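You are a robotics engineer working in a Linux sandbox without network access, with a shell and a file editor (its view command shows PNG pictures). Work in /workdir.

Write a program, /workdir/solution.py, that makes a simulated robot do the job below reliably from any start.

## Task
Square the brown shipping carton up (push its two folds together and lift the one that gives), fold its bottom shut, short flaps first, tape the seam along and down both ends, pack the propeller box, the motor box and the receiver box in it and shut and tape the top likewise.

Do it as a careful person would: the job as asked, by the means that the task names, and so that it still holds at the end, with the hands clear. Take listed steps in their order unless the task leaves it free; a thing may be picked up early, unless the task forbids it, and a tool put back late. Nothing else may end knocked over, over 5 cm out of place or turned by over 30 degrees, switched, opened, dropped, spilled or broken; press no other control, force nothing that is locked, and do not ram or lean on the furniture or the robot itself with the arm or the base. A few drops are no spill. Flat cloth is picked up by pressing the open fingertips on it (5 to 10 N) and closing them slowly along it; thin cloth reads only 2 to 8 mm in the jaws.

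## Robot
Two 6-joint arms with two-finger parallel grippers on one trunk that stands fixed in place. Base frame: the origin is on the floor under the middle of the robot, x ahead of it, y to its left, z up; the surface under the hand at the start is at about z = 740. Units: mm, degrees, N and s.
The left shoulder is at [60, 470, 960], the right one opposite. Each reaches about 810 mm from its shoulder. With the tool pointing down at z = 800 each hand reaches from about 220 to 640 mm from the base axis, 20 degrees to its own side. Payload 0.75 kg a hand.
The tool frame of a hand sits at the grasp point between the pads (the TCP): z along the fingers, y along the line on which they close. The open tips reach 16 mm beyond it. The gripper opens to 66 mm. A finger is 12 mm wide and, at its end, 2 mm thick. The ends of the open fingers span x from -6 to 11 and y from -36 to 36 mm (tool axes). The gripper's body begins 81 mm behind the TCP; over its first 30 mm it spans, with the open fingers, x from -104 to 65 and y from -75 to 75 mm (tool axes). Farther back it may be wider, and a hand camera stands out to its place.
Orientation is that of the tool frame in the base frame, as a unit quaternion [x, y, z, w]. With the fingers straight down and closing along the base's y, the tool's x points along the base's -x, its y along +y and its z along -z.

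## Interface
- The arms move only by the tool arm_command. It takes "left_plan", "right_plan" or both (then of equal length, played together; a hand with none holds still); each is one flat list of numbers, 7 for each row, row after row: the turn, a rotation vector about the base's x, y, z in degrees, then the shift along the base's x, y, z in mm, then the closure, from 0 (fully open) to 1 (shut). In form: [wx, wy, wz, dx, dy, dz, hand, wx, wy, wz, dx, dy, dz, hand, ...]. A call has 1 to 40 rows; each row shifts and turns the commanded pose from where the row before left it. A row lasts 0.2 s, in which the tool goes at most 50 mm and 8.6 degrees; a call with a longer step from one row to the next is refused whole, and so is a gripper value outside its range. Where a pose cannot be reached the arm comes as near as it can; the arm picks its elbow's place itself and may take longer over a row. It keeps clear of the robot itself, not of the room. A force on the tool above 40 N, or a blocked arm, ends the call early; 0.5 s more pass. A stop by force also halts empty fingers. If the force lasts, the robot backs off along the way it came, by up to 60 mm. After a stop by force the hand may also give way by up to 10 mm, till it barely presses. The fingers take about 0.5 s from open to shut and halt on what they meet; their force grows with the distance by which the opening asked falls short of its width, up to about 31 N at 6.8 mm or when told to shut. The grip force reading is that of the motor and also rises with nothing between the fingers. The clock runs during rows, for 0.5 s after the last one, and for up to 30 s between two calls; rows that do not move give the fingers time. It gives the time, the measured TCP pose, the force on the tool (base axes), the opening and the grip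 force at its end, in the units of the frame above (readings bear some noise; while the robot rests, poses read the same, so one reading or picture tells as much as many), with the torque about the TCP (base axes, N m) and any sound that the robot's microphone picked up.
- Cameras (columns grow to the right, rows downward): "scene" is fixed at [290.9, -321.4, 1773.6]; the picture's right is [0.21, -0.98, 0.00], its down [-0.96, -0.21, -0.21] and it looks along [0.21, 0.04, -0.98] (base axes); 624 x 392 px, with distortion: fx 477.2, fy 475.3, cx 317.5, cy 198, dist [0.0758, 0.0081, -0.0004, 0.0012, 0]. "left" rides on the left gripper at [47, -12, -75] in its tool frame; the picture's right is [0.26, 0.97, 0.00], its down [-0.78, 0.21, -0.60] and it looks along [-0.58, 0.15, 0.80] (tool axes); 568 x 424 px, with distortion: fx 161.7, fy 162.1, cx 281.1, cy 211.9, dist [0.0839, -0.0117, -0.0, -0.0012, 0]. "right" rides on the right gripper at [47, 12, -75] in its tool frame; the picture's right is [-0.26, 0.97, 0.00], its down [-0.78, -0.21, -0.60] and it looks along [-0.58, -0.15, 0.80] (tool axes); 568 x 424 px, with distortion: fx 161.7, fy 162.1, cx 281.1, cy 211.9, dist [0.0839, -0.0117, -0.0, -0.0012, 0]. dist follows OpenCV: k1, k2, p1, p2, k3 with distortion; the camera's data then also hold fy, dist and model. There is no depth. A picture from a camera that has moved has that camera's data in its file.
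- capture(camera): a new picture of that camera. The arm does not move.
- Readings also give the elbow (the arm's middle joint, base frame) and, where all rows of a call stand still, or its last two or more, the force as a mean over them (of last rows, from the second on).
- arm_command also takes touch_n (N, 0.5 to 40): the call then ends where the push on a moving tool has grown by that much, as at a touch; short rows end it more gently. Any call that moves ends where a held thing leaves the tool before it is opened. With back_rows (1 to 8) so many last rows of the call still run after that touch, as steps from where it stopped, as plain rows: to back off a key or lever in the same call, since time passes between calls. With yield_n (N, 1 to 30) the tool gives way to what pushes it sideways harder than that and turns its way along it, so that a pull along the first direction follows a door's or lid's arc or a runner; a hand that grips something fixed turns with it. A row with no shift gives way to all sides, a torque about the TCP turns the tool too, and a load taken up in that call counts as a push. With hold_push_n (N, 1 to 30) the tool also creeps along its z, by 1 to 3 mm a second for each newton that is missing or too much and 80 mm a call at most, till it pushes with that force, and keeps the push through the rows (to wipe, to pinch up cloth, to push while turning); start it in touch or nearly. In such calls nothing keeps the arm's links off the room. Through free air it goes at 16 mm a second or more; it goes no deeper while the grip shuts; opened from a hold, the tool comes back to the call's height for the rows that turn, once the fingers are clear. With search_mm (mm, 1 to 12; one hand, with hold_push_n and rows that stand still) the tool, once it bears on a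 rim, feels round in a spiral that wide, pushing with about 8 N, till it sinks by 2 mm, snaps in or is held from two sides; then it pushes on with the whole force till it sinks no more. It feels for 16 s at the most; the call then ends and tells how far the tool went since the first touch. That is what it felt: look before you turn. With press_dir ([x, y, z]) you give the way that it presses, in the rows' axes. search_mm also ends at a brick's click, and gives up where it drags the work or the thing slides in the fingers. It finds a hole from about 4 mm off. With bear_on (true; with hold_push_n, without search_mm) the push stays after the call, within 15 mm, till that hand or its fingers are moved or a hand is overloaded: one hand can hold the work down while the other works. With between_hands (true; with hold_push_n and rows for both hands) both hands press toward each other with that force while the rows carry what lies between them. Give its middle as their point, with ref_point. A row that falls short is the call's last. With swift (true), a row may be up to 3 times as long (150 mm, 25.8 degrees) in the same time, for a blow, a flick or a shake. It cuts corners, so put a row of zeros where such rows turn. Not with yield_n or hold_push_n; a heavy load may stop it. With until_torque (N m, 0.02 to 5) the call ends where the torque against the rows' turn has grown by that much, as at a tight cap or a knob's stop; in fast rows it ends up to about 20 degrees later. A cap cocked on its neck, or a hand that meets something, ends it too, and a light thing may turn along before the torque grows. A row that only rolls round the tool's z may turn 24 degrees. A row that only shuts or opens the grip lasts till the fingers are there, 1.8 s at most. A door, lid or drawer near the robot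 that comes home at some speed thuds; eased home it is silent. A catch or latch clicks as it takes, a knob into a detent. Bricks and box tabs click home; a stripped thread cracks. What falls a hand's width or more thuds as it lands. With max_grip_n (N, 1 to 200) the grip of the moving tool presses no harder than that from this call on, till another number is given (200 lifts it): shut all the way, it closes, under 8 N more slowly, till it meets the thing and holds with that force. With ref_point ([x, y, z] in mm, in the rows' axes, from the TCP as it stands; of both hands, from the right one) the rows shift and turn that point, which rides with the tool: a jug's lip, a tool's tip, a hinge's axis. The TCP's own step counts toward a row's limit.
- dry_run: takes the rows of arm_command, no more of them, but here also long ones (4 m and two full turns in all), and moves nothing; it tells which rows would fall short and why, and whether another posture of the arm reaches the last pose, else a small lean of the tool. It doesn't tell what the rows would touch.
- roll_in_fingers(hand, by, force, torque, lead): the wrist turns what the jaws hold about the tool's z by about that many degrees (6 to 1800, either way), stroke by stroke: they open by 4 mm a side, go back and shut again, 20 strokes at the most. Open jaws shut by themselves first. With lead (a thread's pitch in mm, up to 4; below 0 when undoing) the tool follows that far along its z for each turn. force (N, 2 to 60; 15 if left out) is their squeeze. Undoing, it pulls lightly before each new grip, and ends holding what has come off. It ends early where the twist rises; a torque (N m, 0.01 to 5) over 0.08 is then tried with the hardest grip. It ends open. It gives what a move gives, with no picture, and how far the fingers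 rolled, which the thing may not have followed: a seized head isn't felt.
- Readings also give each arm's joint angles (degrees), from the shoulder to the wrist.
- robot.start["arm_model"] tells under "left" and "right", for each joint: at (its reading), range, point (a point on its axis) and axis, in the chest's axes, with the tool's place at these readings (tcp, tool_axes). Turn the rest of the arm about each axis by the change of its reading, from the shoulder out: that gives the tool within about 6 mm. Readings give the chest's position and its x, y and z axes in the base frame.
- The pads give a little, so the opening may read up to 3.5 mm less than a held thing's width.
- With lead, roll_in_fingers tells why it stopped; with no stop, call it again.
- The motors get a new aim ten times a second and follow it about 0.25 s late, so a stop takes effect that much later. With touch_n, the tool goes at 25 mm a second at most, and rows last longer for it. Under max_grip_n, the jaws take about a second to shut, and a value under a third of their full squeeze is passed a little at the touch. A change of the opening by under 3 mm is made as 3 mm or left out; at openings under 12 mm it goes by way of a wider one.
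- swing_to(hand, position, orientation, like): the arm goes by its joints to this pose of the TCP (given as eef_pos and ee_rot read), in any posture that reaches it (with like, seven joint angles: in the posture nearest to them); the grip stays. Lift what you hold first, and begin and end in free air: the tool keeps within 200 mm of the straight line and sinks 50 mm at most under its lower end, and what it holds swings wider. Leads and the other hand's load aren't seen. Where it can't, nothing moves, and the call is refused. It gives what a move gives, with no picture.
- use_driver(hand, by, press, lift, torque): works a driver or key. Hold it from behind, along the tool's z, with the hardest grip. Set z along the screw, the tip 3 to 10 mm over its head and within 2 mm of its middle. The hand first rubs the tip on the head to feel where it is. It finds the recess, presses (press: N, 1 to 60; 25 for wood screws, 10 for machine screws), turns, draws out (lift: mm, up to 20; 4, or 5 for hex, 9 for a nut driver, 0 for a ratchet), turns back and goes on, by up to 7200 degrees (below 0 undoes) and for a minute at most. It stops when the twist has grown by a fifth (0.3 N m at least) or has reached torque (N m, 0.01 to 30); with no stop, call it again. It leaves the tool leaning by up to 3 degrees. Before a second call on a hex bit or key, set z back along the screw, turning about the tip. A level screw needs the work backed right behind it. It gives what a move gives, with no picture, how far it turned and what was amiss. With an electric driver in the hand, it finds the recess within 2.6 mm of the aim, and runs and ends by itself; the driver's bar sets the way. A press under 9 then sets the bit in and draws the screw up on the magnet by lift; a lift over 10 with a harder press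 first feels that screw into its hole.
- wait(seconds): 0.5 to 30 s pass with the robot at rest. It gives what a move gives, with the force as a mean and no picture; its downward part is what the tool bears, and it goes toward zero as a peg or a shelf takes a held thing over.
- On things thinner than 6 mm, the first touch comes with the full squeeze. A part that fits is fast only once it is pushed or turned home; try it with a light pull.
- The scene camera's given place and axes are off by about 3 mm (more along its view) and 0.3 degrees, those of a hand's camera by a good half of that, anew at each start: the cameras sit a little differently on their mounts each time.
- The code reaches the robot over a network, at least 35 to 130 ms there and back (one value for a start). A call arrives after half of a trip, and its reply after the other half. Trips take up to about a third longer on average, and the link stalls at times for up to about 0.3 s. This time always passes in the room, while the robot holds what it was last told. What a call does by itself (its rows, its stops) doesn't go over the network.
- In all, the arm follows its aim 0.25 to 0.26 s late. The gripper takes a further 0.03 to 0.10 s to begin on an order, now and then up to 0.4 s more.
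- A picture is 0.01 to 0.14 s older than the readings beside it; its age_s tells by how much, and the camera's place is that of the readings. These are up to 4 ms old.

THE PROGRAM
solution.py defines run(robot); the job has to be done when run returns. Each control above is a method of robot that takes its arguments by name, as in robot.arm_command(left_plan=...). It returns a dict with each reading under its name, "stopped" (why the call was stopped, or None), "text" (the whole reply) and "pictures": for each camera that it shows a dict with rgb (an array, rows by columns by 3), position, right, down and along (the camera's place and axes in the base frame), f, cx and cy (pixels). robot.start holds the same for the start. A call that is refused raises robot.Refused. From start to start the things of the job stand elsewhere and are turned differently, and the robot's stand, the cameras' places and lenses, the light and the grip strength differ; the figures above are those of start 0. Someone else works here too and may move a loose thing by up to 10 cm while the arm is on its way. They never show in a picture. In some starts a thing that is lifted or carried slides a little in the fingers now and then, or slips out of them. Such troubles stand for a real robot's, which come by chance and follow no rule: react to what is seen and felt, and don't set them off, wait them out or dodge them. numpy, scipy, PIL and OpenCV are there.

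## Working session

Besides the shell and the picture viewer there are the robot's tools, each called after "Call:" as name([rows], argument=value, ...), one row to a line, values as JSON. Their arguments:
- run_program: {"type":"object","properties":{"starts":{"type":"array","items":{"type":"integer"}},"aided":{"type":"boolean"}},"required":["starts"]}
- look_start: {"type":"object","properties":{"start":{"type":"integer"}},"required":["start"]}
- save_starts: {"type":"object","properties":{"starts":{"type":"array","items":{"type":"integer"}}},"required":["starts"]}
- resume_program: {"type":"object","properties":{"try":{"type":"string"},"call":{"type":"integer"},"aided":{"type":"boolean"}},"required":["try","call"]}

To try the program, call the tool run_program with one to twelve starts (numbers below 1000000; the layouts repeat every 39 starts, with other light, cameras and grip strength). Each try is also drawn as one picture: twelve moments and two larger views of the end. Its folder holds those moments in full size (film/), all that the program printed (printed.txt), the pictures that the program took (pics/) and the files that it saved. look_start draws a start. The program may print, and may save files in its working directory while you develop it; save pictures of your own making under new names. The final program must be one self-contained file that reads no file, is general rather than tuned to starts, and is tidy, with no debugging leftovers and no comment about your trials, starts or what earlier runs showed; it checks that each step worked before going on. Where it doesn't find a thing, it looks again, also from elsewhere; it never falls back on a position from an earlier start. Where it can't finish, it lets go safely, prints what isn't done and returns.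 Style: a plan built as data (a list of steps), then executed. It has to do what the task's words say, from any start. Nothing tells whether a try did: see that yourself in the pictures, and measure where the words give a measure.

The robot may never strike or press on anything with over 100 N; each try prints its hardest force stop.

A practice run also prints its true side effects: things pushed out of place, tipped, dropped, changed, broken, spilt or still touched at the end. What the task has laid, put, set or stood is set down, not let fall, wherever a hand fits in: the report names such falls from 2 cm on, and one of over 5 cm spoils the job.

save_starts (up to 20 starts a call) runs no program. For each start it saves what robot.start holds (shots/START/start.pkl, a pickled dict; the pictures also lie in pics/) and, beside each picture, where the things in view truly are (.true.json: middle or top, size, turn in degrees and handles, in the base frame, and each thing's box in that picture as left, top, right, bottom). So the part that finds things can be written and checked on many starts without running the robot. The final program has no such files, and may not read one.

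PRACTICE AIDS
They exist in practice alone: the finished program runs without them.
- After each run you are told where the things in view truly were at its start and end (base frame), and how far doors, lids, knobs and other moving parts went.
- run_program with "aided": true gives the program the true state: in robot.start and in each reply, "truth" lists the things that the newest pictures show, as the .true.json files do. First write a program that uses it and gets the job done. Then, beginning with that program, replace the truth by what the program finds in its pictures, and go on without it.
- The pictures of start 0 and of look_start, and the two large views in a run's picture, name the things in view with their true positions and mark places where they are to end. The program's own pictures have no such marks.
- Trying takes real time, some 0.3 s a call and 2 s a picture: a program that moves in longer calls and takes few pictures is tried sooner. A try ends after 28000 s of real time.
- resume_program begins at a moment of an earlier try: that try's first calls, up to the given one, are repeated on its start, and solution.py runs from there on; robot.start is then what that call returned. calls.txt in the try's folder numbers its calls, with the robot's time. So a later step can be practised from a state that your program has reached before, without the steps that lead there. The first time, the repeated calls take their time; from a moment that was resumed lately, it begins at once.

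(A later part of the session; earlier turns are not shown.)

```bash
cd /workdir; ls; cat solution.py; wc -l dev/*.py; cat dev/core.py
```

```text
dev
pics
runs
shots
solution.py
start0
v
import sys; sys.path.insert(0,'/workdir/dev')
from tp import *
def pick(j,lam,x,z,way,X0=443,Y0=-466,yaw=22):
    body=j.body; axes=turn(Z*yaw); p=A([X0,Y0,z])+axes@[x,-17,0]; Rl=lambda l:axes@tool(slant(0,l),-Y)
    j.travel(right=(p+90*Z-20*axes[:,0],Rl(lam),0.2),within=5)
    body.go(right=(p,),speed=12); body.move(right=(None,None,1),hold=4); gt(j)
    body['right'].weight=(-GUN_TOOL.T@GUN_GRIP,6*Z)
    for dx,dz,l in way:
        ok=body.move(right=(p+dz*Z+dx*axes[:,0],Rl(l)),speed=6); gt(j)
        if not ok: break
steps=[(pick,35,-42,762,[(0,10,35),(0,20,35),(2,35,35),(5,50,35),(10,70,37),(20,100,42),(40,150,50),(60,200,56)])]
def run(robot):
    play(robot,Job,steps,'059_start31/163.pkl')
  264 dev/core.py
   12 dev/crop.py
  349 dev/eye.py
   29 dev/fric.py
   15 dev/geo.py
   14 dev/gun.py
  382 dev/job.py
   12 dev/lay.py
  161 dev/lib.py
  106 dev/mo.py
   10 dev/mont.py
   16 dev/ortho.py
   18 dev/plan.py
   97 dev/rig.py
   44 dev/tp.py
 1529 total
import math

import cv2
import numpy as np
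from scipy.optimize import least_squares
from scipy.spatial.transform import Rotation

A = np.array
X, Y, Z = np.eye(3)
norm = np.linalg.norm
TABLE = 740.0
HANDS = ("left", "right")


class Trouble(Exception):
    """A step did not work."""


# ---------------------------------------------------------------- geometry

def unit(v):
    return A(v, float) / norm(v)


def level(v):
    return unit(v * A([1, 1, 0]))


def cs(deg):
    return math.cos(math.radians(deg)), math.sin(math.radians(deg))


def wrap(deg, period=360):
    return (deg + period / 2) % period - period / 2


def turn(vector):
    return Rotation.from_rotvec(np.radians(vector)).as_matrix()


def rotvec(R):
    return np.degrees(Rotation.from_matrix(R).as_rotvec())


def heading(deg):
    return A([*cs(deg), 0])


def bearing(v):
    return math.degrees(math.atan2(v[1], v[0]))


def at(p, z):
    return A([p[0], p[1], z], float)


def tool(z, y):
    """Tool axes with the fingers along z, closing as nearly as possible along y."""
    z = unit(z)
    y = unit(y - z * (y @ z))
    return np.column_stack([np.cross(y, z), y, z])


def lowest(R, width=66):
    """How far the fingertips reach below the grasp point."""
    return -min(R[2] @ [x, y * (width / 2 + 3), 16] for x in (-3, 10) for y in (-1, 1))


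def leaning(toward, lean, y):
    """Tool axes that point down, the tips swung by lean toward a level direction."""
    k, s = cs(lean)
    return tool(s * toward - k * Z, y)


# ---------------------------------------------------------------- arms

SHOULDER = {"left": A([60, 470, 960.0]), "right": A([60, -470, 960.0])}
UPPER_ARM, FOREARM, HAND, TIP, SPAN = A([59.5, 0, 300]), 300.0, 199.8, 16.0, 66.0
LIMITS = A([[-175, -104, 2, -175, -105, -175], [175, 70, 178, 175, 126, 175]])
FRICTION = A([0.12, 0.58, 0.47, 0.22, 0.25, 0.18])
SAG = A([0, 0.7, 0.5, 0, 0, 0])
COMPLIANCE = A([0.8, 0.22, 0.26, 1.2, 0.4, 1.2])
NO_PUSH = np.zeros(3)


def forward(hand, q):
    upper = turn(Z * q[0]) @ turn(Y * q[1])
    fore = upper @ turn(Y * q[2])
    R = fore @ turn(Z * q[3]) @ turn(Y * q[4]) @ turn(Z * q[5])
    return SHOULDER[hand] + upper @ UPPER_ARM + FOREARM * fore[:, 2] + HAND * R[:, 2], R


def inverse(hand, p, R, near=None):
    """Joint angles for a pose (wrist bent down, or nearest to near); None if out of reach."""
    w = p - HAND * R[:, 2] - SHOULDER[hand]
    d, up = norm(w), norm(UPPER_ARM)
    if not 100 < d < up + FOREARM - 1:
        return None
    crank = math.atan2(UPPER_ARM[0], UPPER_ARM[2])
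    pitch = math.atan2(norm(w[:2]), w[2]) - math.acos((up ** 2 + d * d - FOREARM ** 2) / (2 * up * d))
    elbow = math.pi - math.acos((up ** 2 + FOREARM ** 2 - d * d) / (2 * up * FOREARM))
    arm = np.degrees([math.atan2(w[1], w[0]), pitch - crank, elbow + crank])
    M = (turn(Z * arm[0]) @ turn(Y * (arm[1] + arm[2]))).T @ R
    wrist = np.degrees([math.atan2(M[1, 2], M[0, 2]), math.acos(np.clip(M[2, 2], -1, 1)),
                        math.atan2(M[2, 1], -M[2, 0])])
    flipped = wrap(wrist * [1, -1, 1] + [180, 0, 180])
    if near is not None and abs(wrap(flipped - near[3:])).sum() < abs(wrap(wrist - near[3:])).sum():
        wrist = flipped
    return np.r_[arm, wrist]


def give(hand, q, forces):
    """By how many degrees the joints give when the hand exerts forces, each at a point in tool axes."""
    forces = [(point, force) for point, force in forces if force.any()]
    if not forces:
        return np.zeros(6)
    poses = [forward(hand, q + step) for step in np.eye(7, 6)]
    work = A([sum((p + R @ point) @ force for point, force in forces) for p, R in poses])
    return COMPLIANCE * (work[:6] - work[6]) / math.radians(1000)


def ease(hand, p, R):
    """Degrees by which a pose keeps clear of the joint limits and of a straight wrist."""
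    q = inverse(hand, p, R)
    if q is None:
        return -99
    return min(*(q - LIMITS[0]), *(LIMITS[1] - q), q[2] - 25, q[4] - 8, 150 - abs(q[3]))


class Arm:
    """One arm: its readings, and the rows that lead it to a pose despite sag and joint friction."""
    push, point, weight, bent = NO_PUSH, NO_PUSH, (NO_PUSH, NO_PUSH), np.zeros(6)

    def __init__(self, hand, reply):
        self.hand, self.offset = hand, np.zeros(6)
        self.read(reply)
        self.sag, self.side, self.grip, self.push = SAG.copy(), np.zeros(6), 0.0, NO_PUSH
        self.command = forward(hand, self.q - SAG)
        self.aim, self.goal = self.q, (self.p, self.R)

    def read(self, reply):
        hand = self.hand
        self.width, self.force = reply[hand + "_width"], A(reply[hand + "_wrist_force"])
        joints = A(reply[hand + "_joint angles"])[[0, 1, 3, 4, 5, 6]]
        if hand == "left":
            joints = joints * [-1, 1, 1, -1, 1, -1]
        q = inverse(hand, A(reply[hand + "_eef_pos"]), Rotation.from_quat(reply[hand + "_ee_rot"]).as_matrix(), joints)
        self.q = (joints if q is None else q) + self.offset
        self.p, self.R = forward(hand, self.q)

    def correct(self, by):
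        """Take into account that the joints truly stand by this much beyond their readings."""
        self.offset, self.q, self.aim = self.offset + by, self.q + by, self.aim + by
        self.goal = self.p, self.R = forward(self.hand, self.q)

    def solve(self, p, R, near):
        q = inverse(self.hand, p, R, near)
        if q is None or (q < LIMITS[0]).any() or (q > LIMITS[1]).any():
            raise Trouble(f"the {self.hand} hand cannot reach {p.round()}")
        return q

    def line(self, q0, p, R, steps):
        """Joint angles along the straight way from q0 to a pose."""
        p0, R0 = forward(self.hand, q0)
        way = [q0]
        for t in np.arange(1, steps + 1) / steps:
            way.append(self.solve(p0 + t * (p - p0), turn(t * rotvec(R @ R0.T)) @ R0, way[-1]))
            if abs(way[-1] - way[-2]).max() > 60:
                raise Trouble(f"the {self.hand} wrist would whip round near {p.round()}")
        return way[1:]

    def row(self, q, grip, push):
        bent = give(self.hand, q, [(self.point, push), self.weight])
        loaded = q + bent
        self.side = np.clip(self.side + (loaded - self.aim - self.bent) / 0.08, -1, 1)
        self.aim, self.bent, self.grip, self.push = q, bent, grip, push
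        (p0, R0), (p, R) = self.command, forward(self.hand, loaded - self.offset - self.sag + FRICTION * self.side)
        step = np.r_[rotvec(R @ R0.T), p - p0]
        step /= max(1, norm(step[:3]) / 8.5, norm(step[3:]) / 49)
        self.command = p0 + step[3:], turn(step[:3]) @ R0
        return [*step, grip]

    def learn(self):
        """After a move through free air: take what is left of the error for sag."""
        gain = 0.5 if norm(self.p - self.goal[0]) < 6 else 0.85
        self.sag = np.clip(self.sag + gain * wrap(self.q - self.aim) * (abs(self.side) > 0.9), SAG - 1.5, SAG + 1.5)
        if abs(self.q[4]) < 15:
            self.sag[[3, 5]] = 0
        self.aim = self.q

    def halt(self):
        self.command, self.goal = forward(self.hand, self.q - self.offset), (self.p, self.R)
        self.aim, self.side, self.bent, self.push = self.q, np.zeros(6), np.zeros(6), NO_PUSH


class Body:
    """Both arms. A waypoint is (position, axes, closure, force to exert); None keeps what the one before had."""

    def __init__(self, robot):
        self.robot = robot
        self.arms = {hand: Arm(hand, robot.start) for hand in HANDS}

    def __getitem__(self, hand):
        return self.arms[hand]

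    def rows(self, plans, speed, by_joints):
        count = max(map(len, plans.values()))
        state = {hand: (self[hand].aim, *self[hand].goal, self[hand].grip, self[hand].push) for hand in plans}
        ways = {hand: [] for hand in plans}
        for i in range(count):
            targets, steps = {}, 1
            for hand, plan in plans.items():
                q0, *old = state[hand]
                new = (*plan[min(i, len(plan) - 1)], None, None, None)
                p, R, grip, push = targets[hand] = [o if n is None else n for o, n in zip(old, new)]
                poses = [forward(hand, q0), (p, R)]
                steps = max(steps, math.ceil(norm(push - old[3]) / 5))
                if by_joints:
                    poses = [forward(hand, q) for q in np.linspace(q0, self[hand].solve(p, R, None), 9)]
                for (p0, R0), (p1, R1) in zip(poses, poses[1:]):
                    need = max(norm(p1 - p0) / speed, norm(rotvec(R1 @ R0.T)) / min(6.5, 1.5 + speed / 4))
                    steps = max(steps, math.ceil(need * (len(poses) - 1) - 1e-3))
            for hand, (p, R, grip, push) in targets.items():
                arm, (q0, *_, push0) = self[hand], state[hand]
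                way = np.linspace(q0, arm.solve(p, R, None), steps + 1)[1:] if by_joints else arm.line(q0, p, R, steps)
                ways[hand] += [(q, grip, f) for q, f in zip(way, np.linspace(push0, push, steps + 1)[1:])]
                state[hand] = way[-1], p, R, grip, push
        for hand in plans:
            self[hand].goal = state[hand][1:3]
        return {hand: [self[hand].row(*step) for step in way] for hand, way in ways.items()}

    def move(self, speed=36, hold=0, by_joints=False, free=False, **plans):
        """Play waypoints at speed mm a row. Returns False if the robot stopped short."""
        rows = self.rows({h: p if isinstance(p, list) else [p] for h, p in plans.items()}, speed, by_joints)
        for hand in rows:
            rows[hand] += [[0] * 6 + [self[hand].grip]] * hold
        for first in range(0, len(rows[hand]), 40):
            reply = self.robot.arm_command(
                **{h + "_plan": [float(v) for row in r[first:first + 40] for v in row] for h, r in rows.items()})
            if reply["stopped"]:
                break
        for hand, arm in self.arms.items():
            arm.read(reply)
            if reply["stopped"]:
                arm.halt()
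            elif hand in rows and free:
                arm.learn()
        self.log(reply, plans)
        return not reply["stopped"]

    def log(self, reply, plans): pass

    def go(self, within=2.5, **how):
        """Move through free air and make up for what is left of the error."""
        if not self.move(free=True, **how):
            raise Trouble("a hand met something on its way")
        for _ in range(2):
            off = {h: (None,) for h in HANDS if h in how and norm(self[h].p - self[h].goal[0]) > within}
            if off:
                self.move(speed=3, free=True, **off)

    def shift(self, hand, by, grip=None, push=None):
        """The waypoint that lies by a step from the hand's last one."""
        return self[hand].goal[0] + by, None, grip, push
```

```bash
cd /workdir; cat dev/job.py
```

```text
import sys; sys.path.insert(0,'/workdir/dev')
from eye import *

SIDE = {"left": 1, "right": -1}
AWAY = {hand: (A([250, 400 * SIDE[hand], 1040.0]), leaning(X, 10, Y)) for hand in HANDS}


def survey_poses(hand, middle, gaze, count=5):
    """Poses on the hand's own side that show it the flat carton, with the wrist set as differently as may be."""
    rng, options = np.random.default_rng(0), []
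    while len(options) < 40:
        p = rng.uniform([250, 140, 900], [390, 240, 990]) * [1, SIDE[hand], 1] + max(middle[1], -230) * Y
        toward = turn(Z * rng.uniform(-60, 60)) @ level(middle - SHOULDER[hand])
        R = leaning(toward, rng.uniform(0, 55), turn(Z * rng.uniform(-100, 100)) @ np.cross(Z, toward))
        if R @ gaze @ unit(middle - p) > 0.87 and ease(hand, p, R) > 12:
            options.append((inverse(hand, p, R), p, R))
    chosen = options[:1]
    while len(chosen) < count:
        chosen.append(max(options, key=lambda o: min(norm((o[0] - c[0]) * [2, 2, 2, 1, 2, 0.7]) for c in chosen)))
    return [pose[1:] for pose in sorted(chosen, key=lambda c: c[0][5])]


def stance(yaw, swing, lean, roll):
    """Tool axes that point down, leaning toward the bearing yaw + swing, with the camera on the side yaw + roll."""
    return turn(lean * heading(yaw + swing - 90)) @ tool(-Z, heading(yaw + roll - 90))


def pressing(hand, spot):
    """Pose in which both open fingertips stand on a spot, leaning no more than the reach asks."""
    toward = level(spot - SHOULDER[hand])
    options = []
    for lean in range(0, 60, 5):
        R = leaning(toward, lean, np.cross(Z, toward))
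        p = at(spot - TIP * R[:, 2], spot[2] + lowest(R))
        options.append((min(ease(hand, p, R), 12) - lean / 100, p, R))
    return max(options, key=lambda option: option[0])[1:]


def flap_grip(hinge, axes, outward, bend, fan, reach):
    """Pose for pinching a long bottom flap; outward is +1 for the back one and -1 for the front one."""
    u, n, h = axes.T
    k, s = cs(bend)
    along, normal = -k * n + outward * s * h, s * n + outward * k * h
    k, s = cs(fan)
    return hinge + reach * along, tool(-k * along - outward * s * u, -normal)


HAND_BODY = A([block((-28, 28), (-69, 69), (-81, -60)), block((-35, 35), (-78, 78), (-105, -81)),
               block((-104, -30), (-22, 22), (-145, -100)), block((35, 65), (-27, 27), (-100, -65)),
               block((-32, 32), (-35, 35), (-215, -105))])
FINGERS = A([block((-8, 12), (-42, 42), (-20, 16)), block((-22, 22), (-60, 60), (-60, -20))])
HAND_SKIN = skin(HAND_BODY)
FURNITURE = A([block((-500, 172), (-900, 900), (0, 835)), block((-500, 1500), (-1500, 1500), (0, TABLE))])


def room(hand, p, R, solids):
    """How well a pose keeps clear of the arm's limits and the hand's body of the solids; below 0 it won't do."""
    worth = ease(hand, p, R)
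    if worth < 0:
        return worth
    return min(worth, distance(p + HAND_SKIN @ R.T, np.concatenate([solids, FURNITURE])) - 6)


def limb(hand, q, load):
    """The solids of a forearm and its hand with what it holds."""
    p, R = forward(hand, q)
    forearm = A([block((-30, 30), (-30, 30), (-FOREARM, 0))])
    return np.concatenate([placed(np.concatenate([HAND_BODY, FINGERS, *load]), p, R),
                           placed(forearm, p - HAND * R[:, 2], turn(Z * q[0]) @ turn(Y * (q[1] + q[2])))])


def route(hand, start, end, load, solids):
    """Joint angles to pass through so that the arm gets from start to end clear of the solids."""
    index, weights, _ = rim(limb(hand, start, load), 30)

    def gap(q):
        return distance(np.einsum("ni,nij->nj", weights, limb(hand, q, load)[index]), solids)

    def clear(a, b):
        count = int(abs((b - a) * [1, 1, 1, 0.6, 0.6, 0.3]).max() / 2.5) + 2
        for q in rng.permutation(np.linspace(a, b, count)):
            if gap(q) < min(30, *(0.8 * g + norm((q - e)[:5]) / 3 for e, g in ends)):
                return False
        return True

    rng, ends = np.random.default_rng(0), [(q, gap(q)) for q in (start, end)]
    if clear(start, end):
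        return [end]
    for spread in np.linspace(0.3, 2, 400):
        vias = np.linspace(start, end, 4)[1:3] + spread * (rng.normal(size=(2, 6)) * 7 + rng.normal(size=6) * 10 - [0, 12, 0, 0, 0, 0])
        way = [start, *vias, end]
        if all(q[4] > 15 and ease(hand, *forward(hand, q)) > 5 for q in vias) and all(map(clear, way, way[1:])):
            return way[1:]
    raise Trouble(f"the {hand} hand finds no free way")


def against(spot, normal, z, sense=1):
    """Pose in which both open fingertips touch a face on either side of a spot."""
    R = tool(z, sense * np.cross(normal, z))
    return spot - R @ [3.5, 0, TIP] + 6.5 * abs(R[:, 0] @ normal) * normal, R


def slant(yaw, lean):
    k, s = cs(lean)
    return s * heading(yaw) - k * Z


ROLLER, GUN_GRIP = A([141.5, -50.5, 0]), A([-52, -17, 0.0])
GUN_TOOL = tool(slant(0, 58), -Y)


GUN = placed(A([block((-154, -24), (-29, -5), (-18, 18)), block((-18, 93), (-48, 63), (-29, 25)),
                block((93, 154), (-63, -15), (-29, 25))]), -GUN_TOOL.T @ GUN_GRIP, GUN_TOOL.T)


def gun_pose(roller, travel, pitch, grip=GUN_GRIP, hand=GUN_TOOL):
    k, s = cs(pitch)
    axes = np.column_stack([-k * travel - s * Z, k * Z - s * travel, np.cross(Z, travel)])
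    return roller + axes @ (grip - ROLLER), axes @ hand


class Job:
    upright, loads = False, {'left': [], 'right': []}
    BACK_AT, FRONT_AT, BACK_FAN, FRONT_FAN, REACH = 175, 88, 4, 28, 78

    def __init__(self, robot):
        self.robot, self.body = robot, Body(robot)
        self.eyes = Eyes(robot, self.body)

    def obstacles(self):
        return np.concatenate([FURNITURE, standing(self.carton, self.upright)])

    def travel(self, within=9, **goals):
        """Take the hands to far poses, one after the other, round whatever is in the way."""
        body = self.body
        for hand, (p, R, *rest) in goals.items():
            other = HANDS[hand == "left"]
            solids = np.concatenate([self.obstacles(), limb(other, body[other].q, self.loads[other])])
            way = route(hand, body[hand].aim, body[hand].solve(p, R, None), self.loads[hand], solids); print('   route', hand, len(way))
            body.go(**{hand: [(*forward(hand, q), *rest[:1]) for q in way]}, by_joints=True, within=within)

    def see_blank(self):
        flat = find_blank(self.eyes.look())
        print('   blank', flat, self.robot.truth.get('c', {}).get('centre'), self.robot.truth.get('c', {}).get('yaw'))
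        return flat

    def calibrate(self):
        body, eyes = self.body, self.eyes
        scene = eyes.look()
        flat = find_blank(scene)
        middle = at(flat, TABLE) + SHORT / 2 * heading(flat[2])
        shots = {hand: [] for hand in HANDS}
        for left, right in zip(*(survey_poses(hand, middle, eyes.mounts[hand][1][:, 2]) for hand in HANDS)):
            body.go(left=left, right=right, by_joints=True, within=99)
            for hand in HANDS:
                shots[hand].append((eyes.look(hand), body[hand].q))
        eyes.calibrate(scene, shots, flat)

    def opening_grips(self, x, y, yaw, rise, lift, angle, back_bend, front_bend, pull):
        axes = carton_axes(yaw, rise)
        u, n, h = axes.T
        k, s = cs(angle)
        across = SHORT * (k * u + s * h)
        origin = at(A([x, y, 0]) - across / 2, TABLE + lift + (HINGE_LONG + FLAP) * cs(rise)[1])
        hinge = origin - HINGE_LONG * n
        front = flap_grip(hinge + self.FRONT_AT * u + 2 * h, axes, -1, front_bend, self.FRONT_FAN, self.REACH)
        back = flap_grip(hinge + (self.BACK_AT - SHORT) * u + across + 5 * h, axes, 1, back_bend, self.BACK_FAN, self.REACH)
        force = pull * (k * h - s * u)
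        return (*front, None, -force), (*back, None, force)

    def catch_flap(self):
        body = self.body
        flat = self.see_blank()
        origin, axes = at(flat, TABLE), carton_axes(flat[2])
        u, n, _ = axes.T
        spot, hold = pressing("left", origin + 125 * u + 15 * n + 12 * Z)
        hinge = origin + self.BACK_AT * u - HINGE_LONG * n + 11 * Z
        R = flap_grip(hinge, axes, 1, 62, self.BACK_FAN, 0)[1]
        near_tip = TIP * R[:, 2] + SPAN / 2 * R[:, 1]
        start = at(hinge - (FLAP + 7) * n - near_tip, TABLE + lowest(R))
        body.go(left=(spot + 90 * Z, hold, 0), right=(start + 110 * Z, R, 0), by_joints=True, within=9)
        body.go(left=(spot + 10 * Z,), right=(start + 10 * Z,), within=4)
        body.move(left=[(spot,), (spot, None, None, -15 * Z)], right=(start,), speed=6)
        start[2] = body["right"].p[2]
        body.move(left=(None, None, None, -15 * Z - 2 * n),
                  right=[(start + 2 * Z,), (start + 8 * n + 3.5 * Z,), (start + 10 * n + 5 * Z, None, None, 3 * n)], speed=4)
        self.robot.tr('right')
        for bend, depth in ((10, 6), (25, 8), (40, 10), (55, 12), (66, 14)):
            k, s = cs(bend)
            edge = hinge + FLAP * (s * Z - k * n)
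            push = 2.5 * (k * n - s * Z) + min(4, bend / 7) * (k * Z + s * n)
            body.move(left=(None, None, None, -15 * Z - (push @ n) * n), right=(edge + depth * R[:, 2] - near_tip, None, None, push), speed=9)
            self.robot.tr('right')
        p, R = flap_grip(hinge, axes, 1, 62, self.BACK_FAN, self.REACH)
        body.move(right=(p, R, 1), speed=9, hold=2)
        self.robot.tr('right', 'scene')
        if body["right"].width < 1.5:
            raise Trouble("the flap slipped off the finger")

    def pull_open(self):
        body = self.body
        back_off = level(SHOULDER["left"] - body["left"].p)
        body.move(left=[body.shift("left", 0, None, NO_PUSH), body.shift("left", 30 * Z + 30 * back_off),
                        body.shift("left", 150 * Z + 130 * back_off)], right=body.shift("right", 0, None, NO_PUSH))
        (p, R, *_), back = self.opening_grips(345, -85, -88, 45, 2, 2, 42, 0, 0)
        body.go(left=(p - 150 * R[:, 2], R, 0.45), by_joints=True, within=9)
        body.go(right=back, speed=20)
        body.go(left=(p - 55 * R[:, 2], R, 0.45))
        body.go(left=(p,), speed=12)
        body.move(left=(None, None, 1), hold=3)
        self.robot.tr('left')
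        stages = [self.opening_grips(*stage) for stage in (
            (338, -82, -92, 50, 10, 10, 35, 0, 1), (335, -80, -97, 55, 16, 20, 30, 0, 2), (335, -80, -105, 64, 20, 33, 27, 3, 3),
            (335, -80, -112, 72, 20, 45, 25, 5, 3), (340, -75, -121, 82, 20, 58, 22, 8, 3), (350, -70, -131, 90, 18, 75, 20, 10, 3),
            (360, -65, -142, 90, 18, 92, 20, 12, 3), (365, -60, -148, 90, 18, 104, 20, 12, 3), (370, -55, -140, 90, 16, 88, 20, 6, 1),
            (375, -50, -131, 90, 12, 74, 20, 2, 0), (375, -50, -131, 90, 1, 74, 20, 2, 0))]
        for part in (stages[:8], stages[8:]):
            body.move(left=[front for front, _ in part], right=[back for _, back in part], speed=12)
            self.robot.tr()
        body.move(left=(None, None, 0.5), right=(None, None, 0.5), hold=3)
        body.move(**{hand: body.shift(hand, -60 * body[hand].R[:, 2]) for hand in HANDS}, speed=15)
        body.go(**AWAY, by_joints=True, within=99)
        self.robot.tr()

    def see_carton(self, guess, spread=(20, 20, 8, 10, 8, 8, 8, 8)):
        fit = match(standing, guess, spread, [(self.eyes.look(), 0, 0)], windows=(20, 14, 10, 6, 4, 3, 2))
        print('   carton', fit.values, round(fit.share, 2)); match.share = fit.share
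        self.carton = fit.values
        return fit.values

    def fold_grips(self, middle, diagonal, angle, depth, width, push):
        k, s = cs(angle)
        across = A([LONG + SHORT * k, SHORT * s])
        e, bisector = heading(diagonal), heading(diagonal - bearing(across) + angle / 2)
        grips = {}
        for hand, side in SIDE.items():
            R = leaning(side * bisector, 65, np.cross(side * bisector, Z))
            tips = at(middle, TABLE + FLAP + HINGE_LONG) - side * (e * norm(across) / 2 - depth * bisector)
            grips[hand] = tips - TIP * R[:, 2], R, 1 - width / SPAN, side * push * e
        return grips

    def push_folds(self, guess=(375, -50, -131, 66, 0, 0, -23, 0), end=(350, 30, -95)):
        body, end, goal = self.body, A(end, float), 131
        self.see_carton(A(guess, float))
        for attempt in range(4):
            x, y, yaw, rest = self.carton[:4]
            if rest > 88:
                break
            k, s = cs(rest)
            start = A([x, y, yaw + bearing([LONG + SHORT * k, SHORT * s])])
            width = 24 + (rest - 63) * 0.6
            if attempt == 0:
                body.go(**self.fold_grips(start, start[2], rest, -45, width, 0), by_joints=True, within=5)
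            body.go(**self.fold_grips(start, start[2], rest, -8, width, 0), speed=15, within=3)
            stages = []
            for share in np.linspace(0, 1, 6):
                angle = rest + share * (goal - rest)
                k, s = cs(angle)
                force = min(550, 16 * (angle - rest)) * math.hypot(LONG + SHORT * k, SHORT * s) / (LONG * SHORT * s)
                k, s = cs(angle / 2)
                reach, place = width / 2 / cs(rest / 2)[1] + share, start + share * (end - start)
                stages.append(self.fold_grips(place, place[2], angle, reach * k - 8, 2 * reach * s, force))
            body.move(**{hand: [stage[hand] for stage in stages] for hand in HANDS}, speed=8)
            self.robot.tr()
            body.move(**self.fold_grips(end, end[2], 88, -10, 48, 0), speed=10)
            body.go(**self.fold_grips(end, end[2], 88, -45, 48, 0), speed=20, within=99)
            self.robot.tr()
            goal += (90 - self.see_carton(A([*end[:2], end[2] - 35, 88, *self.carton[4:]]))[3]) / 0.9
        body.go(**AWAY, by_joints=True, within=99)

    def fold_short(self, goal=153):
        body = self.body
        x, y, yaw, _, *flaps = self.carton
        middle = A([x, y, TABLE + HINGE_LONG + (0 if self.upright else FLAP)])
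        ways = {}
        for hand, side in SIDE.items():
            inward = side * heading(yaw)
            hinge = middle - inward * LONG / 2 + HINGE_SHORT * Z + 3 * heading(yaw + 90)
            ways[hand] = []
            for bend, reach, lean in ((-12, 70, 25), (0, 70, 25), (15, 70, 25), (30, 69, 25), (45, 67, 25), (65, 64, 25), (85, 60, 25),
                                      (105, 57, 23), (130, 55, 15), (goal, 55, 2)):
                k, s = cs(bend)
                normal = s * Z - k * inward
                R = leaning(inward, lean, heading(yaw - 90))
                tip = hinge + reach * (k * Z + s * inward) + (BOARD + 1 + 5.5 * abs(R[:, 0] @ normal)) * normal
                push = np.clip(bend / 35, 0, 1) * 240 / reach * (-normal - 0.6 * max(k, 0) * Z)
                ways[hand].append((tip - R @ [3.5, 0, TIP], R, 0, push))
        self.travel(**{hand: (way[0][0] + 40 * Z, way[0][1], way[0][2]) for hand, way in ways.items()})
        body.go(**{hand: way[0] for hand, way in ways.items()}, speed=20)
        body.move(**{hand: way[1:] for hand, way in ways.items()}, speed=9, hold=20)
        self.robot.tr()
        body.move(**{hand: [way[8][:3] + (way[8][3] / 2,), way[7][:3] + (NO_PUSH,), way[6][:3], (way[6][0] + 75 * Z,)] for hand, way in ways.items()}, speed=14)
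        self.carton[[5, 7]] = 90
        self.travel(**AWAY, within=99)
        self.robot.tr()
        self.see_carton(self.carton)

    def slide(self, goal):
        """Take the open carton along the table by its back flap."""
        body = self.body
        height, bend = TABLE + 2 * HINGE_LONG + (0 if self.upright else FLAP), -self.carton[6]

        def grip(place, fan, reach=72):
            x, y, yaw = place
            hinge = A([x, y, height]) + (SHORT + BOARD) / 2 * heading(yaw + 90)
            return flap_grip(hinge, carton_axes(yaw, 90), 1, bend, fan, reach)

        places = np.linspace(self.carton[:3], goal, 5)
        fan = max(range(0, 50, 5), key=lambda fan: min(25, *(ease("right", *grip(place, fan)) for place in places)) - fan / 20)
        print('   fan', fan)
        self.travel(right=(*grip(places[0], fan, 112), 0))
        body.go(right=grip(places[0], fan), speed=15)
        body.move(right=(None, None, 1), hold=3)
        if body["right"].width < 1.5:
            raise Trouble("the fingers missed the flap")
        body.move(right=[grip(place, fan) for place in places[1:]], speed=16)
        self.robot.tr()
        body.move(right=(None, None, 0.3), hold=2)
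        body.move(right=grip(goal, fan, 112), speed=20)
        self.carton[:3] = goal
        self.travel(right=AWAY["right"], within=99)
        self.see_carton(self.carton)
        self.robot.tr()

    def fold_long(self):
        body = self.body
        x, y, yaw, _, front, _, back, _ = self.carton
        rim_middle = A([x, y, TABLE + 2 * HINGE_LONG + (0 if self.upright else FLAP)])
        self.top, across = rim_middle + BOARD * Z, heading(yaw + 90)

        def on_flap(inward, bend, reach):
            k, s = cs(bend)
            normal = s * Z - k * inward
            return rim_middle - inward * SHORT / 2 + reach * (k * Z + s * inward) + BOARD * normal, normal

        def left(bend, reach, force):
            spot, normal = on_flap(across, bend, reach)
            R = leaning(across, 42 + max(bend, 0) / 9, heading(yaw + 180))
            return spot + 20 * heading(yaw) + 6.5 * abs(R[:, 0] @ normal) * normal - R @ [3.5, 0, TIP], R, 0, -force * normal

        def right(bend, reach, force):
            spot, normal = on_flap(-across, bend, reach)
            R = leaning(-across, 42 - bend / 4, -across)
            return spot - R @ [3.5, 35, TIP], R, 0, -force * normal

        brace = left(0, -14, 0)
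        start = right(back - 14, 66, 0)
        self.travel(left=(brace[0] - 40 * across, *brace[1:3]), right=(start[0] + 25 * across, *start[1:3]))
        body.go(left=(brace[0] - 6 * across,), right=start, speed=20)
        body.move(left=brace, right=right(back - 3, 66, 0), speed=5)
        steps = ((back + 15, 66, 2.5), (back + 30, 66, 4.5), (35, 64, 5.5), (55, 62, 6), (75, 59, 6.5), (90, 57, 7))
        for part in (steps[:3], steps[3:]):
            body.move(left=[left(0, -14, force * cs(bend)[0]) for bend, _, force in part], right=[right(*step) for step in part], speed=9)
            self.robot.tr()
        hook = right(90, 57, 10)
        body.move(left=[(brace[0] - 22 * across,), left(front - 14, 70, 0)], right=hook, speed=14)
        steps = ((front, 70, 0), (15, 70, 2.5), (30, 70, 5), (45, 72, 5.5), (58, 80, 5), (70, 89, 4.5), (81, 95, 4.5), (90, 97, 5))
        for part in (steps[:3], steps[3:5], steps[5:]):
            body.move(left=[left(*step) for step in part],
                      right=[(*hook[:3], hook[3] - force * cs(bend)[0] * across) for bend, _, force in part], speed=9)
            self.robot.tr()
            if type(self.robot.r).__name__ != 'Fake' and norm(body['left'].p - body['left'].goal[0]) > 22: raise Trouble('jam')
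        body.move(left=(None, None, None, -13 * Z), right=(None, None, None, NO_PUSH))
        body.move(right=body.shift("right", 80 * Z + 40 * across), speed=20)
        self.carton[4:] = 90
        self.travel(right=AWAY["right"], within=99)
        self.robot.tr('scene', 'left')

    def take_gun(self, x=443, y=-466, yaw=22):
        body = self.body
        axes = turn(Z * yaw)
        p, R = A([x, y, 769]) + axes @ [-45, -17, 0], axes @ tool(slant(0, 12), -Y)
        self.travel(right=(p + 110 * Z - 20 * axes[:, 0], R, 0.2), within=5)
        body.go(right=(p,), speed=12)
        body.move(right=(None, None, 1), hold=4)
        arm = body["right"]
        arm.weight, arm.point = (-GUN_TOOL.T @ GUN_GRIP, 6 * Z), GUN_TOOL.T @ (ROLLER - GUN_GRIP)
        self.loads = {"left": [], "right": [GUN]}
        body.move(right=(p + 30 * Z, axes @ tool(slant(0, 14), -Y)), speed=8); self.robot.tr()
        body.move(right=(p + 90 * Z + 25 * axes[:, 0], axes @ tool(slant(0, 24), -Y)), speed=10); self.robot.tr()
        body.move(right=(p + 230 * Z + 60 * axes[:, 0], axes @ tool(slant(0, 42), -Y)), speed=20)
        self.robot.tr('right', 'scene')
```

```bash
cd /workdir; cat dev/tp.py dev/rig.py; cat dev/L; cat /tmp/f.py
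```

```text
from rig import *; from job import *
import mo
def gp(j,s,h,psi,fs=0,fz=0):
    t=heading(j.carton[2]); return (*gun_pose(j.top+s*t+h*Z,t,psi,*getattr(j,'held',())),None,fs*t+fz*Z)
def true_gun(j):
    g=j.robot.tr('scene','right').get('red tape gun'); a=j.body['right']
    if type(j.robot.r).__name__=='Fake': return
    c,G=mo.guntruth(g,a.R@GUN_TOOL.T); j.held=G.T@(a.p-c),G.T@a.R
def approach(j):
    j.travel(right=gp(j,-120,70,40)); true_gun(j)
    j.travel(right=gp(j,-158,-50,70),within=4); true_gun(j)
def roll(j,*pts,speed=8,cams=('scene',)):
    j.body.move(right=[gp(j,*p) for p in pts],speed=speed); j.robot.tr(*cams)
def aside(j):
    b=j.body; n=heading(j.carton[2]+90); u=heading(j.carton[2])
    b.move(left=[b.shift('left',0,None,-4*Z),b.shift('left',-62*n-30*u,None,-4*Z),b.shift('left',-62*n-30*u,None,-13*Z)],speed=12); j.robot.tr()
def peek(j,hand,spot,out):
    """look at a spot from the side out"""
    rng=np.random.default_rng(1); place,axes=j.eyes.mounts[hand]; best=(-9,)
    other=HANDS[hand=='left']; sol=np.concatenate([j.obstacles(),limb(other,j.body[other].q,j.loads[other])])
    for _ in range(3000):
        d=unit(out+rng.normal(size=3)*.55); 
        if d@out<.4: continue
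        R=Rotation.random(random_state=rng).as_matrix()
        if R@axes[:,2]@-d<.75: continue
        p=spot+d*rng.uniform(120,220)-R@place
        if ease(hand,p,R)<12: continue
        w=min(distance(skin(limb(hand,inverse(hand,p,R),[]),30),sol),35)+10*(d@out)
        if w>best[0]: best=w,p,R
    print('   peek',best[0]); j.travel(**{hand:best[1:]},within=99); j.robot.tr(hand)
def lift(j):
    j.body.move(left=[j.body.shift('left',0,None,NO_PUSH),j.body.shift('left',60*Z-30*heading(j.carton[2]+90))],speed=20); j.robot.tr()
def away(j,h): j.travel(**{h:AWAY[h]},within=99)
def ends(j,*sides):
    u=heading(j.carton[2])
    for s in sides: peek(j,'left',j.top+s*125*u-35*Z,s*u)
def gt(j,*cams):
    T=j.robot.truth; j.robot.truth={}
    for c in cams or ('right',): j.robot.capture(camera=c)
    g=j.robot.truth.get('red tape gun'); a=j.body['right']
    if not g or type(j.robot.r).__name__=='Fake': return
    c=A(g['centre']); hd=A(g['handles'][0]); 
    c,G=mo.guntruth(g,turn(Z*g['yaw'])); z=G.T@a.R[:,2]
    print('    gun',c,g['yaw'],'tilt',g.get('tilt'),'nose %.0f'%math.degrees(G[2,0]),'tcp',(G.T@(a.p-c)).round(),'lam %.0f'%math.degrees(math.atan2(z[0],-z[2])),'yax',(G.T@a.R[:,1]*57).round())
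"""dev harness: logging, truth, resume, fake robot"""
import sys, os, pickle, traceback, time; sys.path.insert(0,'/workdir/dev')
import core
from core import *
import lib
np.set_printoptions(precision=1, suppress=True, linewidth=170)
def log(self,reply,plans):
    out=f"[{self.robot.n} {reply['time_s']:.0f}s] {(reply['stopped'] or '')[:60]}{[(k[:22],v) for k,v in reply.items() if 'reach' in k or 'short' in k or 'sound' in k or 'heard' in k] or ''}"
    for h in plans:
        a=self[h]; i=lambda v:' '.join('%.0f'%x for x in v)
        out+=f" {h[0].upper()} p[{i(a.p)}] e[{i(a.p-a.goal[0])}] r[{i(rotvec(a.R@a.goal[1].T))}] F[{i(a.force)}] w{a.width:.0f}"
    print(out.replace('-0 ','0 ').replace('-0]','0]'))
Body.log=log
class Count:
    def __init__(s,robot,n=0): s.r=robot; s.n=n; s.start=robot.start; s.Refused=robot.Refused; s.truth={}; s.note(s.start)
    def note(s,r):
        for t in r.get('truth',[]) or []: s.truth[t['name'].replace('brown shipping carton','c').strip()]=t
    def __getattr__(s,k):
        if k.startswith('__'): raise AttributeError(k)
        def f(**kw):
            s.n+=1; r=getattr(s.r,k)(**kw); s.note(r); return r
        return f
    def __reduce__(s): return (int,(s.n,))
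    def tr(s,*cams):
        if isinstance(s.r,Fake): return s.truth
        s.truth={}
        for c in cams or ('scene',): s.capture(camera=c)
        c=s.truth.get('c',{}); sh=lambda k:''.join(w[0] for w in k.split()).upper().replace('F','f',1) if k.startswith('front') else ''.join(w[0] for w in k.split()).upper()
        an={k[2:]:t['now'] for k,t in s.truth.items() if 'now' in t}
        print('    truth',*[c[k] for k in ('centre','yaw','tilt') if k in c],' '.join(f'{sh(k)}={v:.0f}' for k,v in sorted(an.items(),key=lambda kv:kv[0].split()[1:]+[kv[0]]) if abs(v)>1.5))
        g=s.truth.get('red tape gun'); job=getattr(Count,'job',None)
        if g and job and g['centre'][2]>790:
            import mo,job as J; a=job.body['right']; c,G=mo.guntruth(g,a.R@J.GUN_TOOL.T); ro=c+G@J.ROLLER; loc=''
            if hasattr(job,'top'): t=heading(job.carton[2]); loc=A([t,np.cross(Z,t),Z])@(ro-job.top)
            print('    roller',ro.round(),loc,'psi %.0f'%math.degrees(math.atan2(-G[2,0],G[2,1])),'cant %.0f'%math.degrees(G[2,2]),'tcp',(G.T@(a.p-c)).round(),'slip',rotvec(G.T@a.R@J.GUN_TOOL.T).round())
        for k in s.truth:
            if not k.startswith('c') and k not in ('red tape gun','leaflet','motor box','propeller box','receiver box'): print('    ',s.truth[k])
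        return s.truth
class Fake:
    Refused=ValueError
    def __init__(s,start):
        s.start=pickle.load(open(f'/workdir/shots/{start}/start.pkl','rb')); s.t=0
        import lay; s.start['truth']=list(lay.load(start).values())
        s.q={h:Arm(h,s.start).q for h in HANDS}; s.cmd={h:forward(h,s.q[h]-SAG) for h in HANDS}; s.w={h:66 for h in HANDS}; s.clear=None
        s.HP={h:{} for h in HANDS}
    def pts(s,h):
        w=int(s.w[h]/11+.5)*11
        if w not in s.HP[h]: s.HP[h][w]=lib.handpts(h,w)
        p,R=forward(h,s.q[h]); P=s.HP[h][w]; return p+P@R.T,P[:,2]<-12
    def reply(s):
        r={'stopped':None,'time_s':s.t,'pictures':s.start['pictures']}
        for h in HANDS:
            p,R=forward(h,s.q[h]); j=s.q[h]*([-1,1,1,-1,1,-1] if h=='left' else 1)
            r.update({h+'_eef_pos':p,h+'_ee_rot':Rotation.from_matrix(R).as_quat(),h+'_width':max(s.w[h],3.),h+'_wrist_force':[0,0,0],h+'_joint angles':np.insert(j,2,0)})
        return r
    def arm_command(s,**kw):
        pl={h:A(kw[h+'_plan']).reshape(-1,7) for h in HANDS if h+'_plan' in kw}; m=[999]*4; q6={h:999 for h in pl}
        for i in range(len(next(iter(pl.values())))):
            for h,P in pl.items():
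                r=P[i]; assert norm(r[:3])<8.6 and norm(r[3:6])<50,r
                p,R=s.cmd[h]; s.cmd[h]=(p+r[3:6],turn(r[:3])@R); q=inverse(h,*s.cmd[h],s.q[h]); assert q is not None
                q=q+SAG; d=q-s.q[h]; s.q[h]=s.q[h]+np.sign(d)*np.maximum(abs(d)-FRICTION,0); s.w[h]=66*(1-r[6]); q6[h]=min(q6[h],abs(q[4]))
            (a,ua),(b,ub)=s.pts('left'),s.pts('right'); both=np.vstack([a[ua],b[ub]])
            c=[lib.gap(a,b),np.maximum(both[:,0]-172,both[:,2]-835).min(),both[:,2].min()-740,999 if s.clear is None else lib.gap(both,s.clear)]
            m=np.minimum(m,c); s.t+=.2
        s.t+=.6
        print('        hh %.0f plat %.0f tab %.0f thing %.0f'%tuple(m),*[f'{h[0]}{s.q[h].round().astype(int)} q6>{q6[h]:.0f}' for h in pl])
        return s.reply()
    def capture(s,camera): return s.reply()
    def wait(s,seconds): s.t+=seconds; return s.reply()
def play(robot,Job,steps,state=None):
    """steps: list of (name, args...)"""
    if not isinstance(robot,Fake): sys.stdout=open('log.txt','w',buffering=1)
    if state:
        job=pickle.load(open('/workdir/runs/'+state,'rb')); rb=Count(robot,job.robot); job.robot=job.body.robot=job.eyes.robot=rb
    else: rb=Count(robot); job=Job(rb)
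    Count.job=job
    for st in steps:
        st=st if isinstance(st,tuple) else (st,); name=st[0] if isinstance(st[0],str) else st[0].__name__
        print('==',name,*st[1:])
        try: getattr(job,st[0])(*st[1:]) if isinstance(st[0],str) else st[0](job,*st[1:])
        except Exception: print(traceback.format_exc()[-700:]); break
        if not isinstance(robot,Fake): pickle.dump(job,open(f'{rb.n}.pkl','wb')); print('   saved',rb.n)
    return job
def draw(view,solids,error=np.zeros(6),found=None,sc=2):
    import eye
    im=cv2.resize(np.clip(view.rgb,0,255).astype(np.uint8)[:,:,::-1],None,fx=sc,fy=sc,interpolation=cv2.INTER_CUBIC)
    i,w,r=eye.rim(solids,4); P=np.einsum('ni,nij->nj',w,solids[i]); o=view.place+error[:3]
    ok=(eye.entry(solids,o,P-o)>0.995)&((P-o)@view.axes[:,2]>.4*norm(P-o,axis=1))
    for u in view.pixels(P[ok],error): cv2.circle(im,tuple(int(x) for x in (u+.5)*sc),0,(255,0,0),1)
    if found is not None:
        for u in found[1]: cv2.circle(im,tuple(int(x) for x in (u+.5)*sc),2,(0,0,255),-1)
    return im
def things(path):
    import json
    d=json.load(open(path)); d=d['things'] if isinstance(d,dict) else d
    return {t['name'].replace('brown shipping carton','c').strip():t for t in d}
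#!/bin/bash
# print the newest log
d=$(ls -d /workdir/runs/* | tail -1); echo $d; cut -c1-${W:-170} $d/log.txt | ${@:-cat}; tail -5 $d/printed.txt
import sys; sys.path.insert(0,'/workdir'); sys.path.insert(0,'/workdir/dev')
from rig import *; from job import *
import solution
Job.see_blank=lambda s:A([431,35,-88.])
def sc(s,g,*a,**k): s.carton=A(g,float); return s.carton
Job.see_carton=sc
match.share=1
def away(j): j.body.go(**AWAY,by_joints=True)
def put(j,*v): j.carton=A(v,float)
play(Fake(31),Job,[away]+[eval(a) if '(' in a else a for a in sys.argv[1:]]+solution.steps)
```

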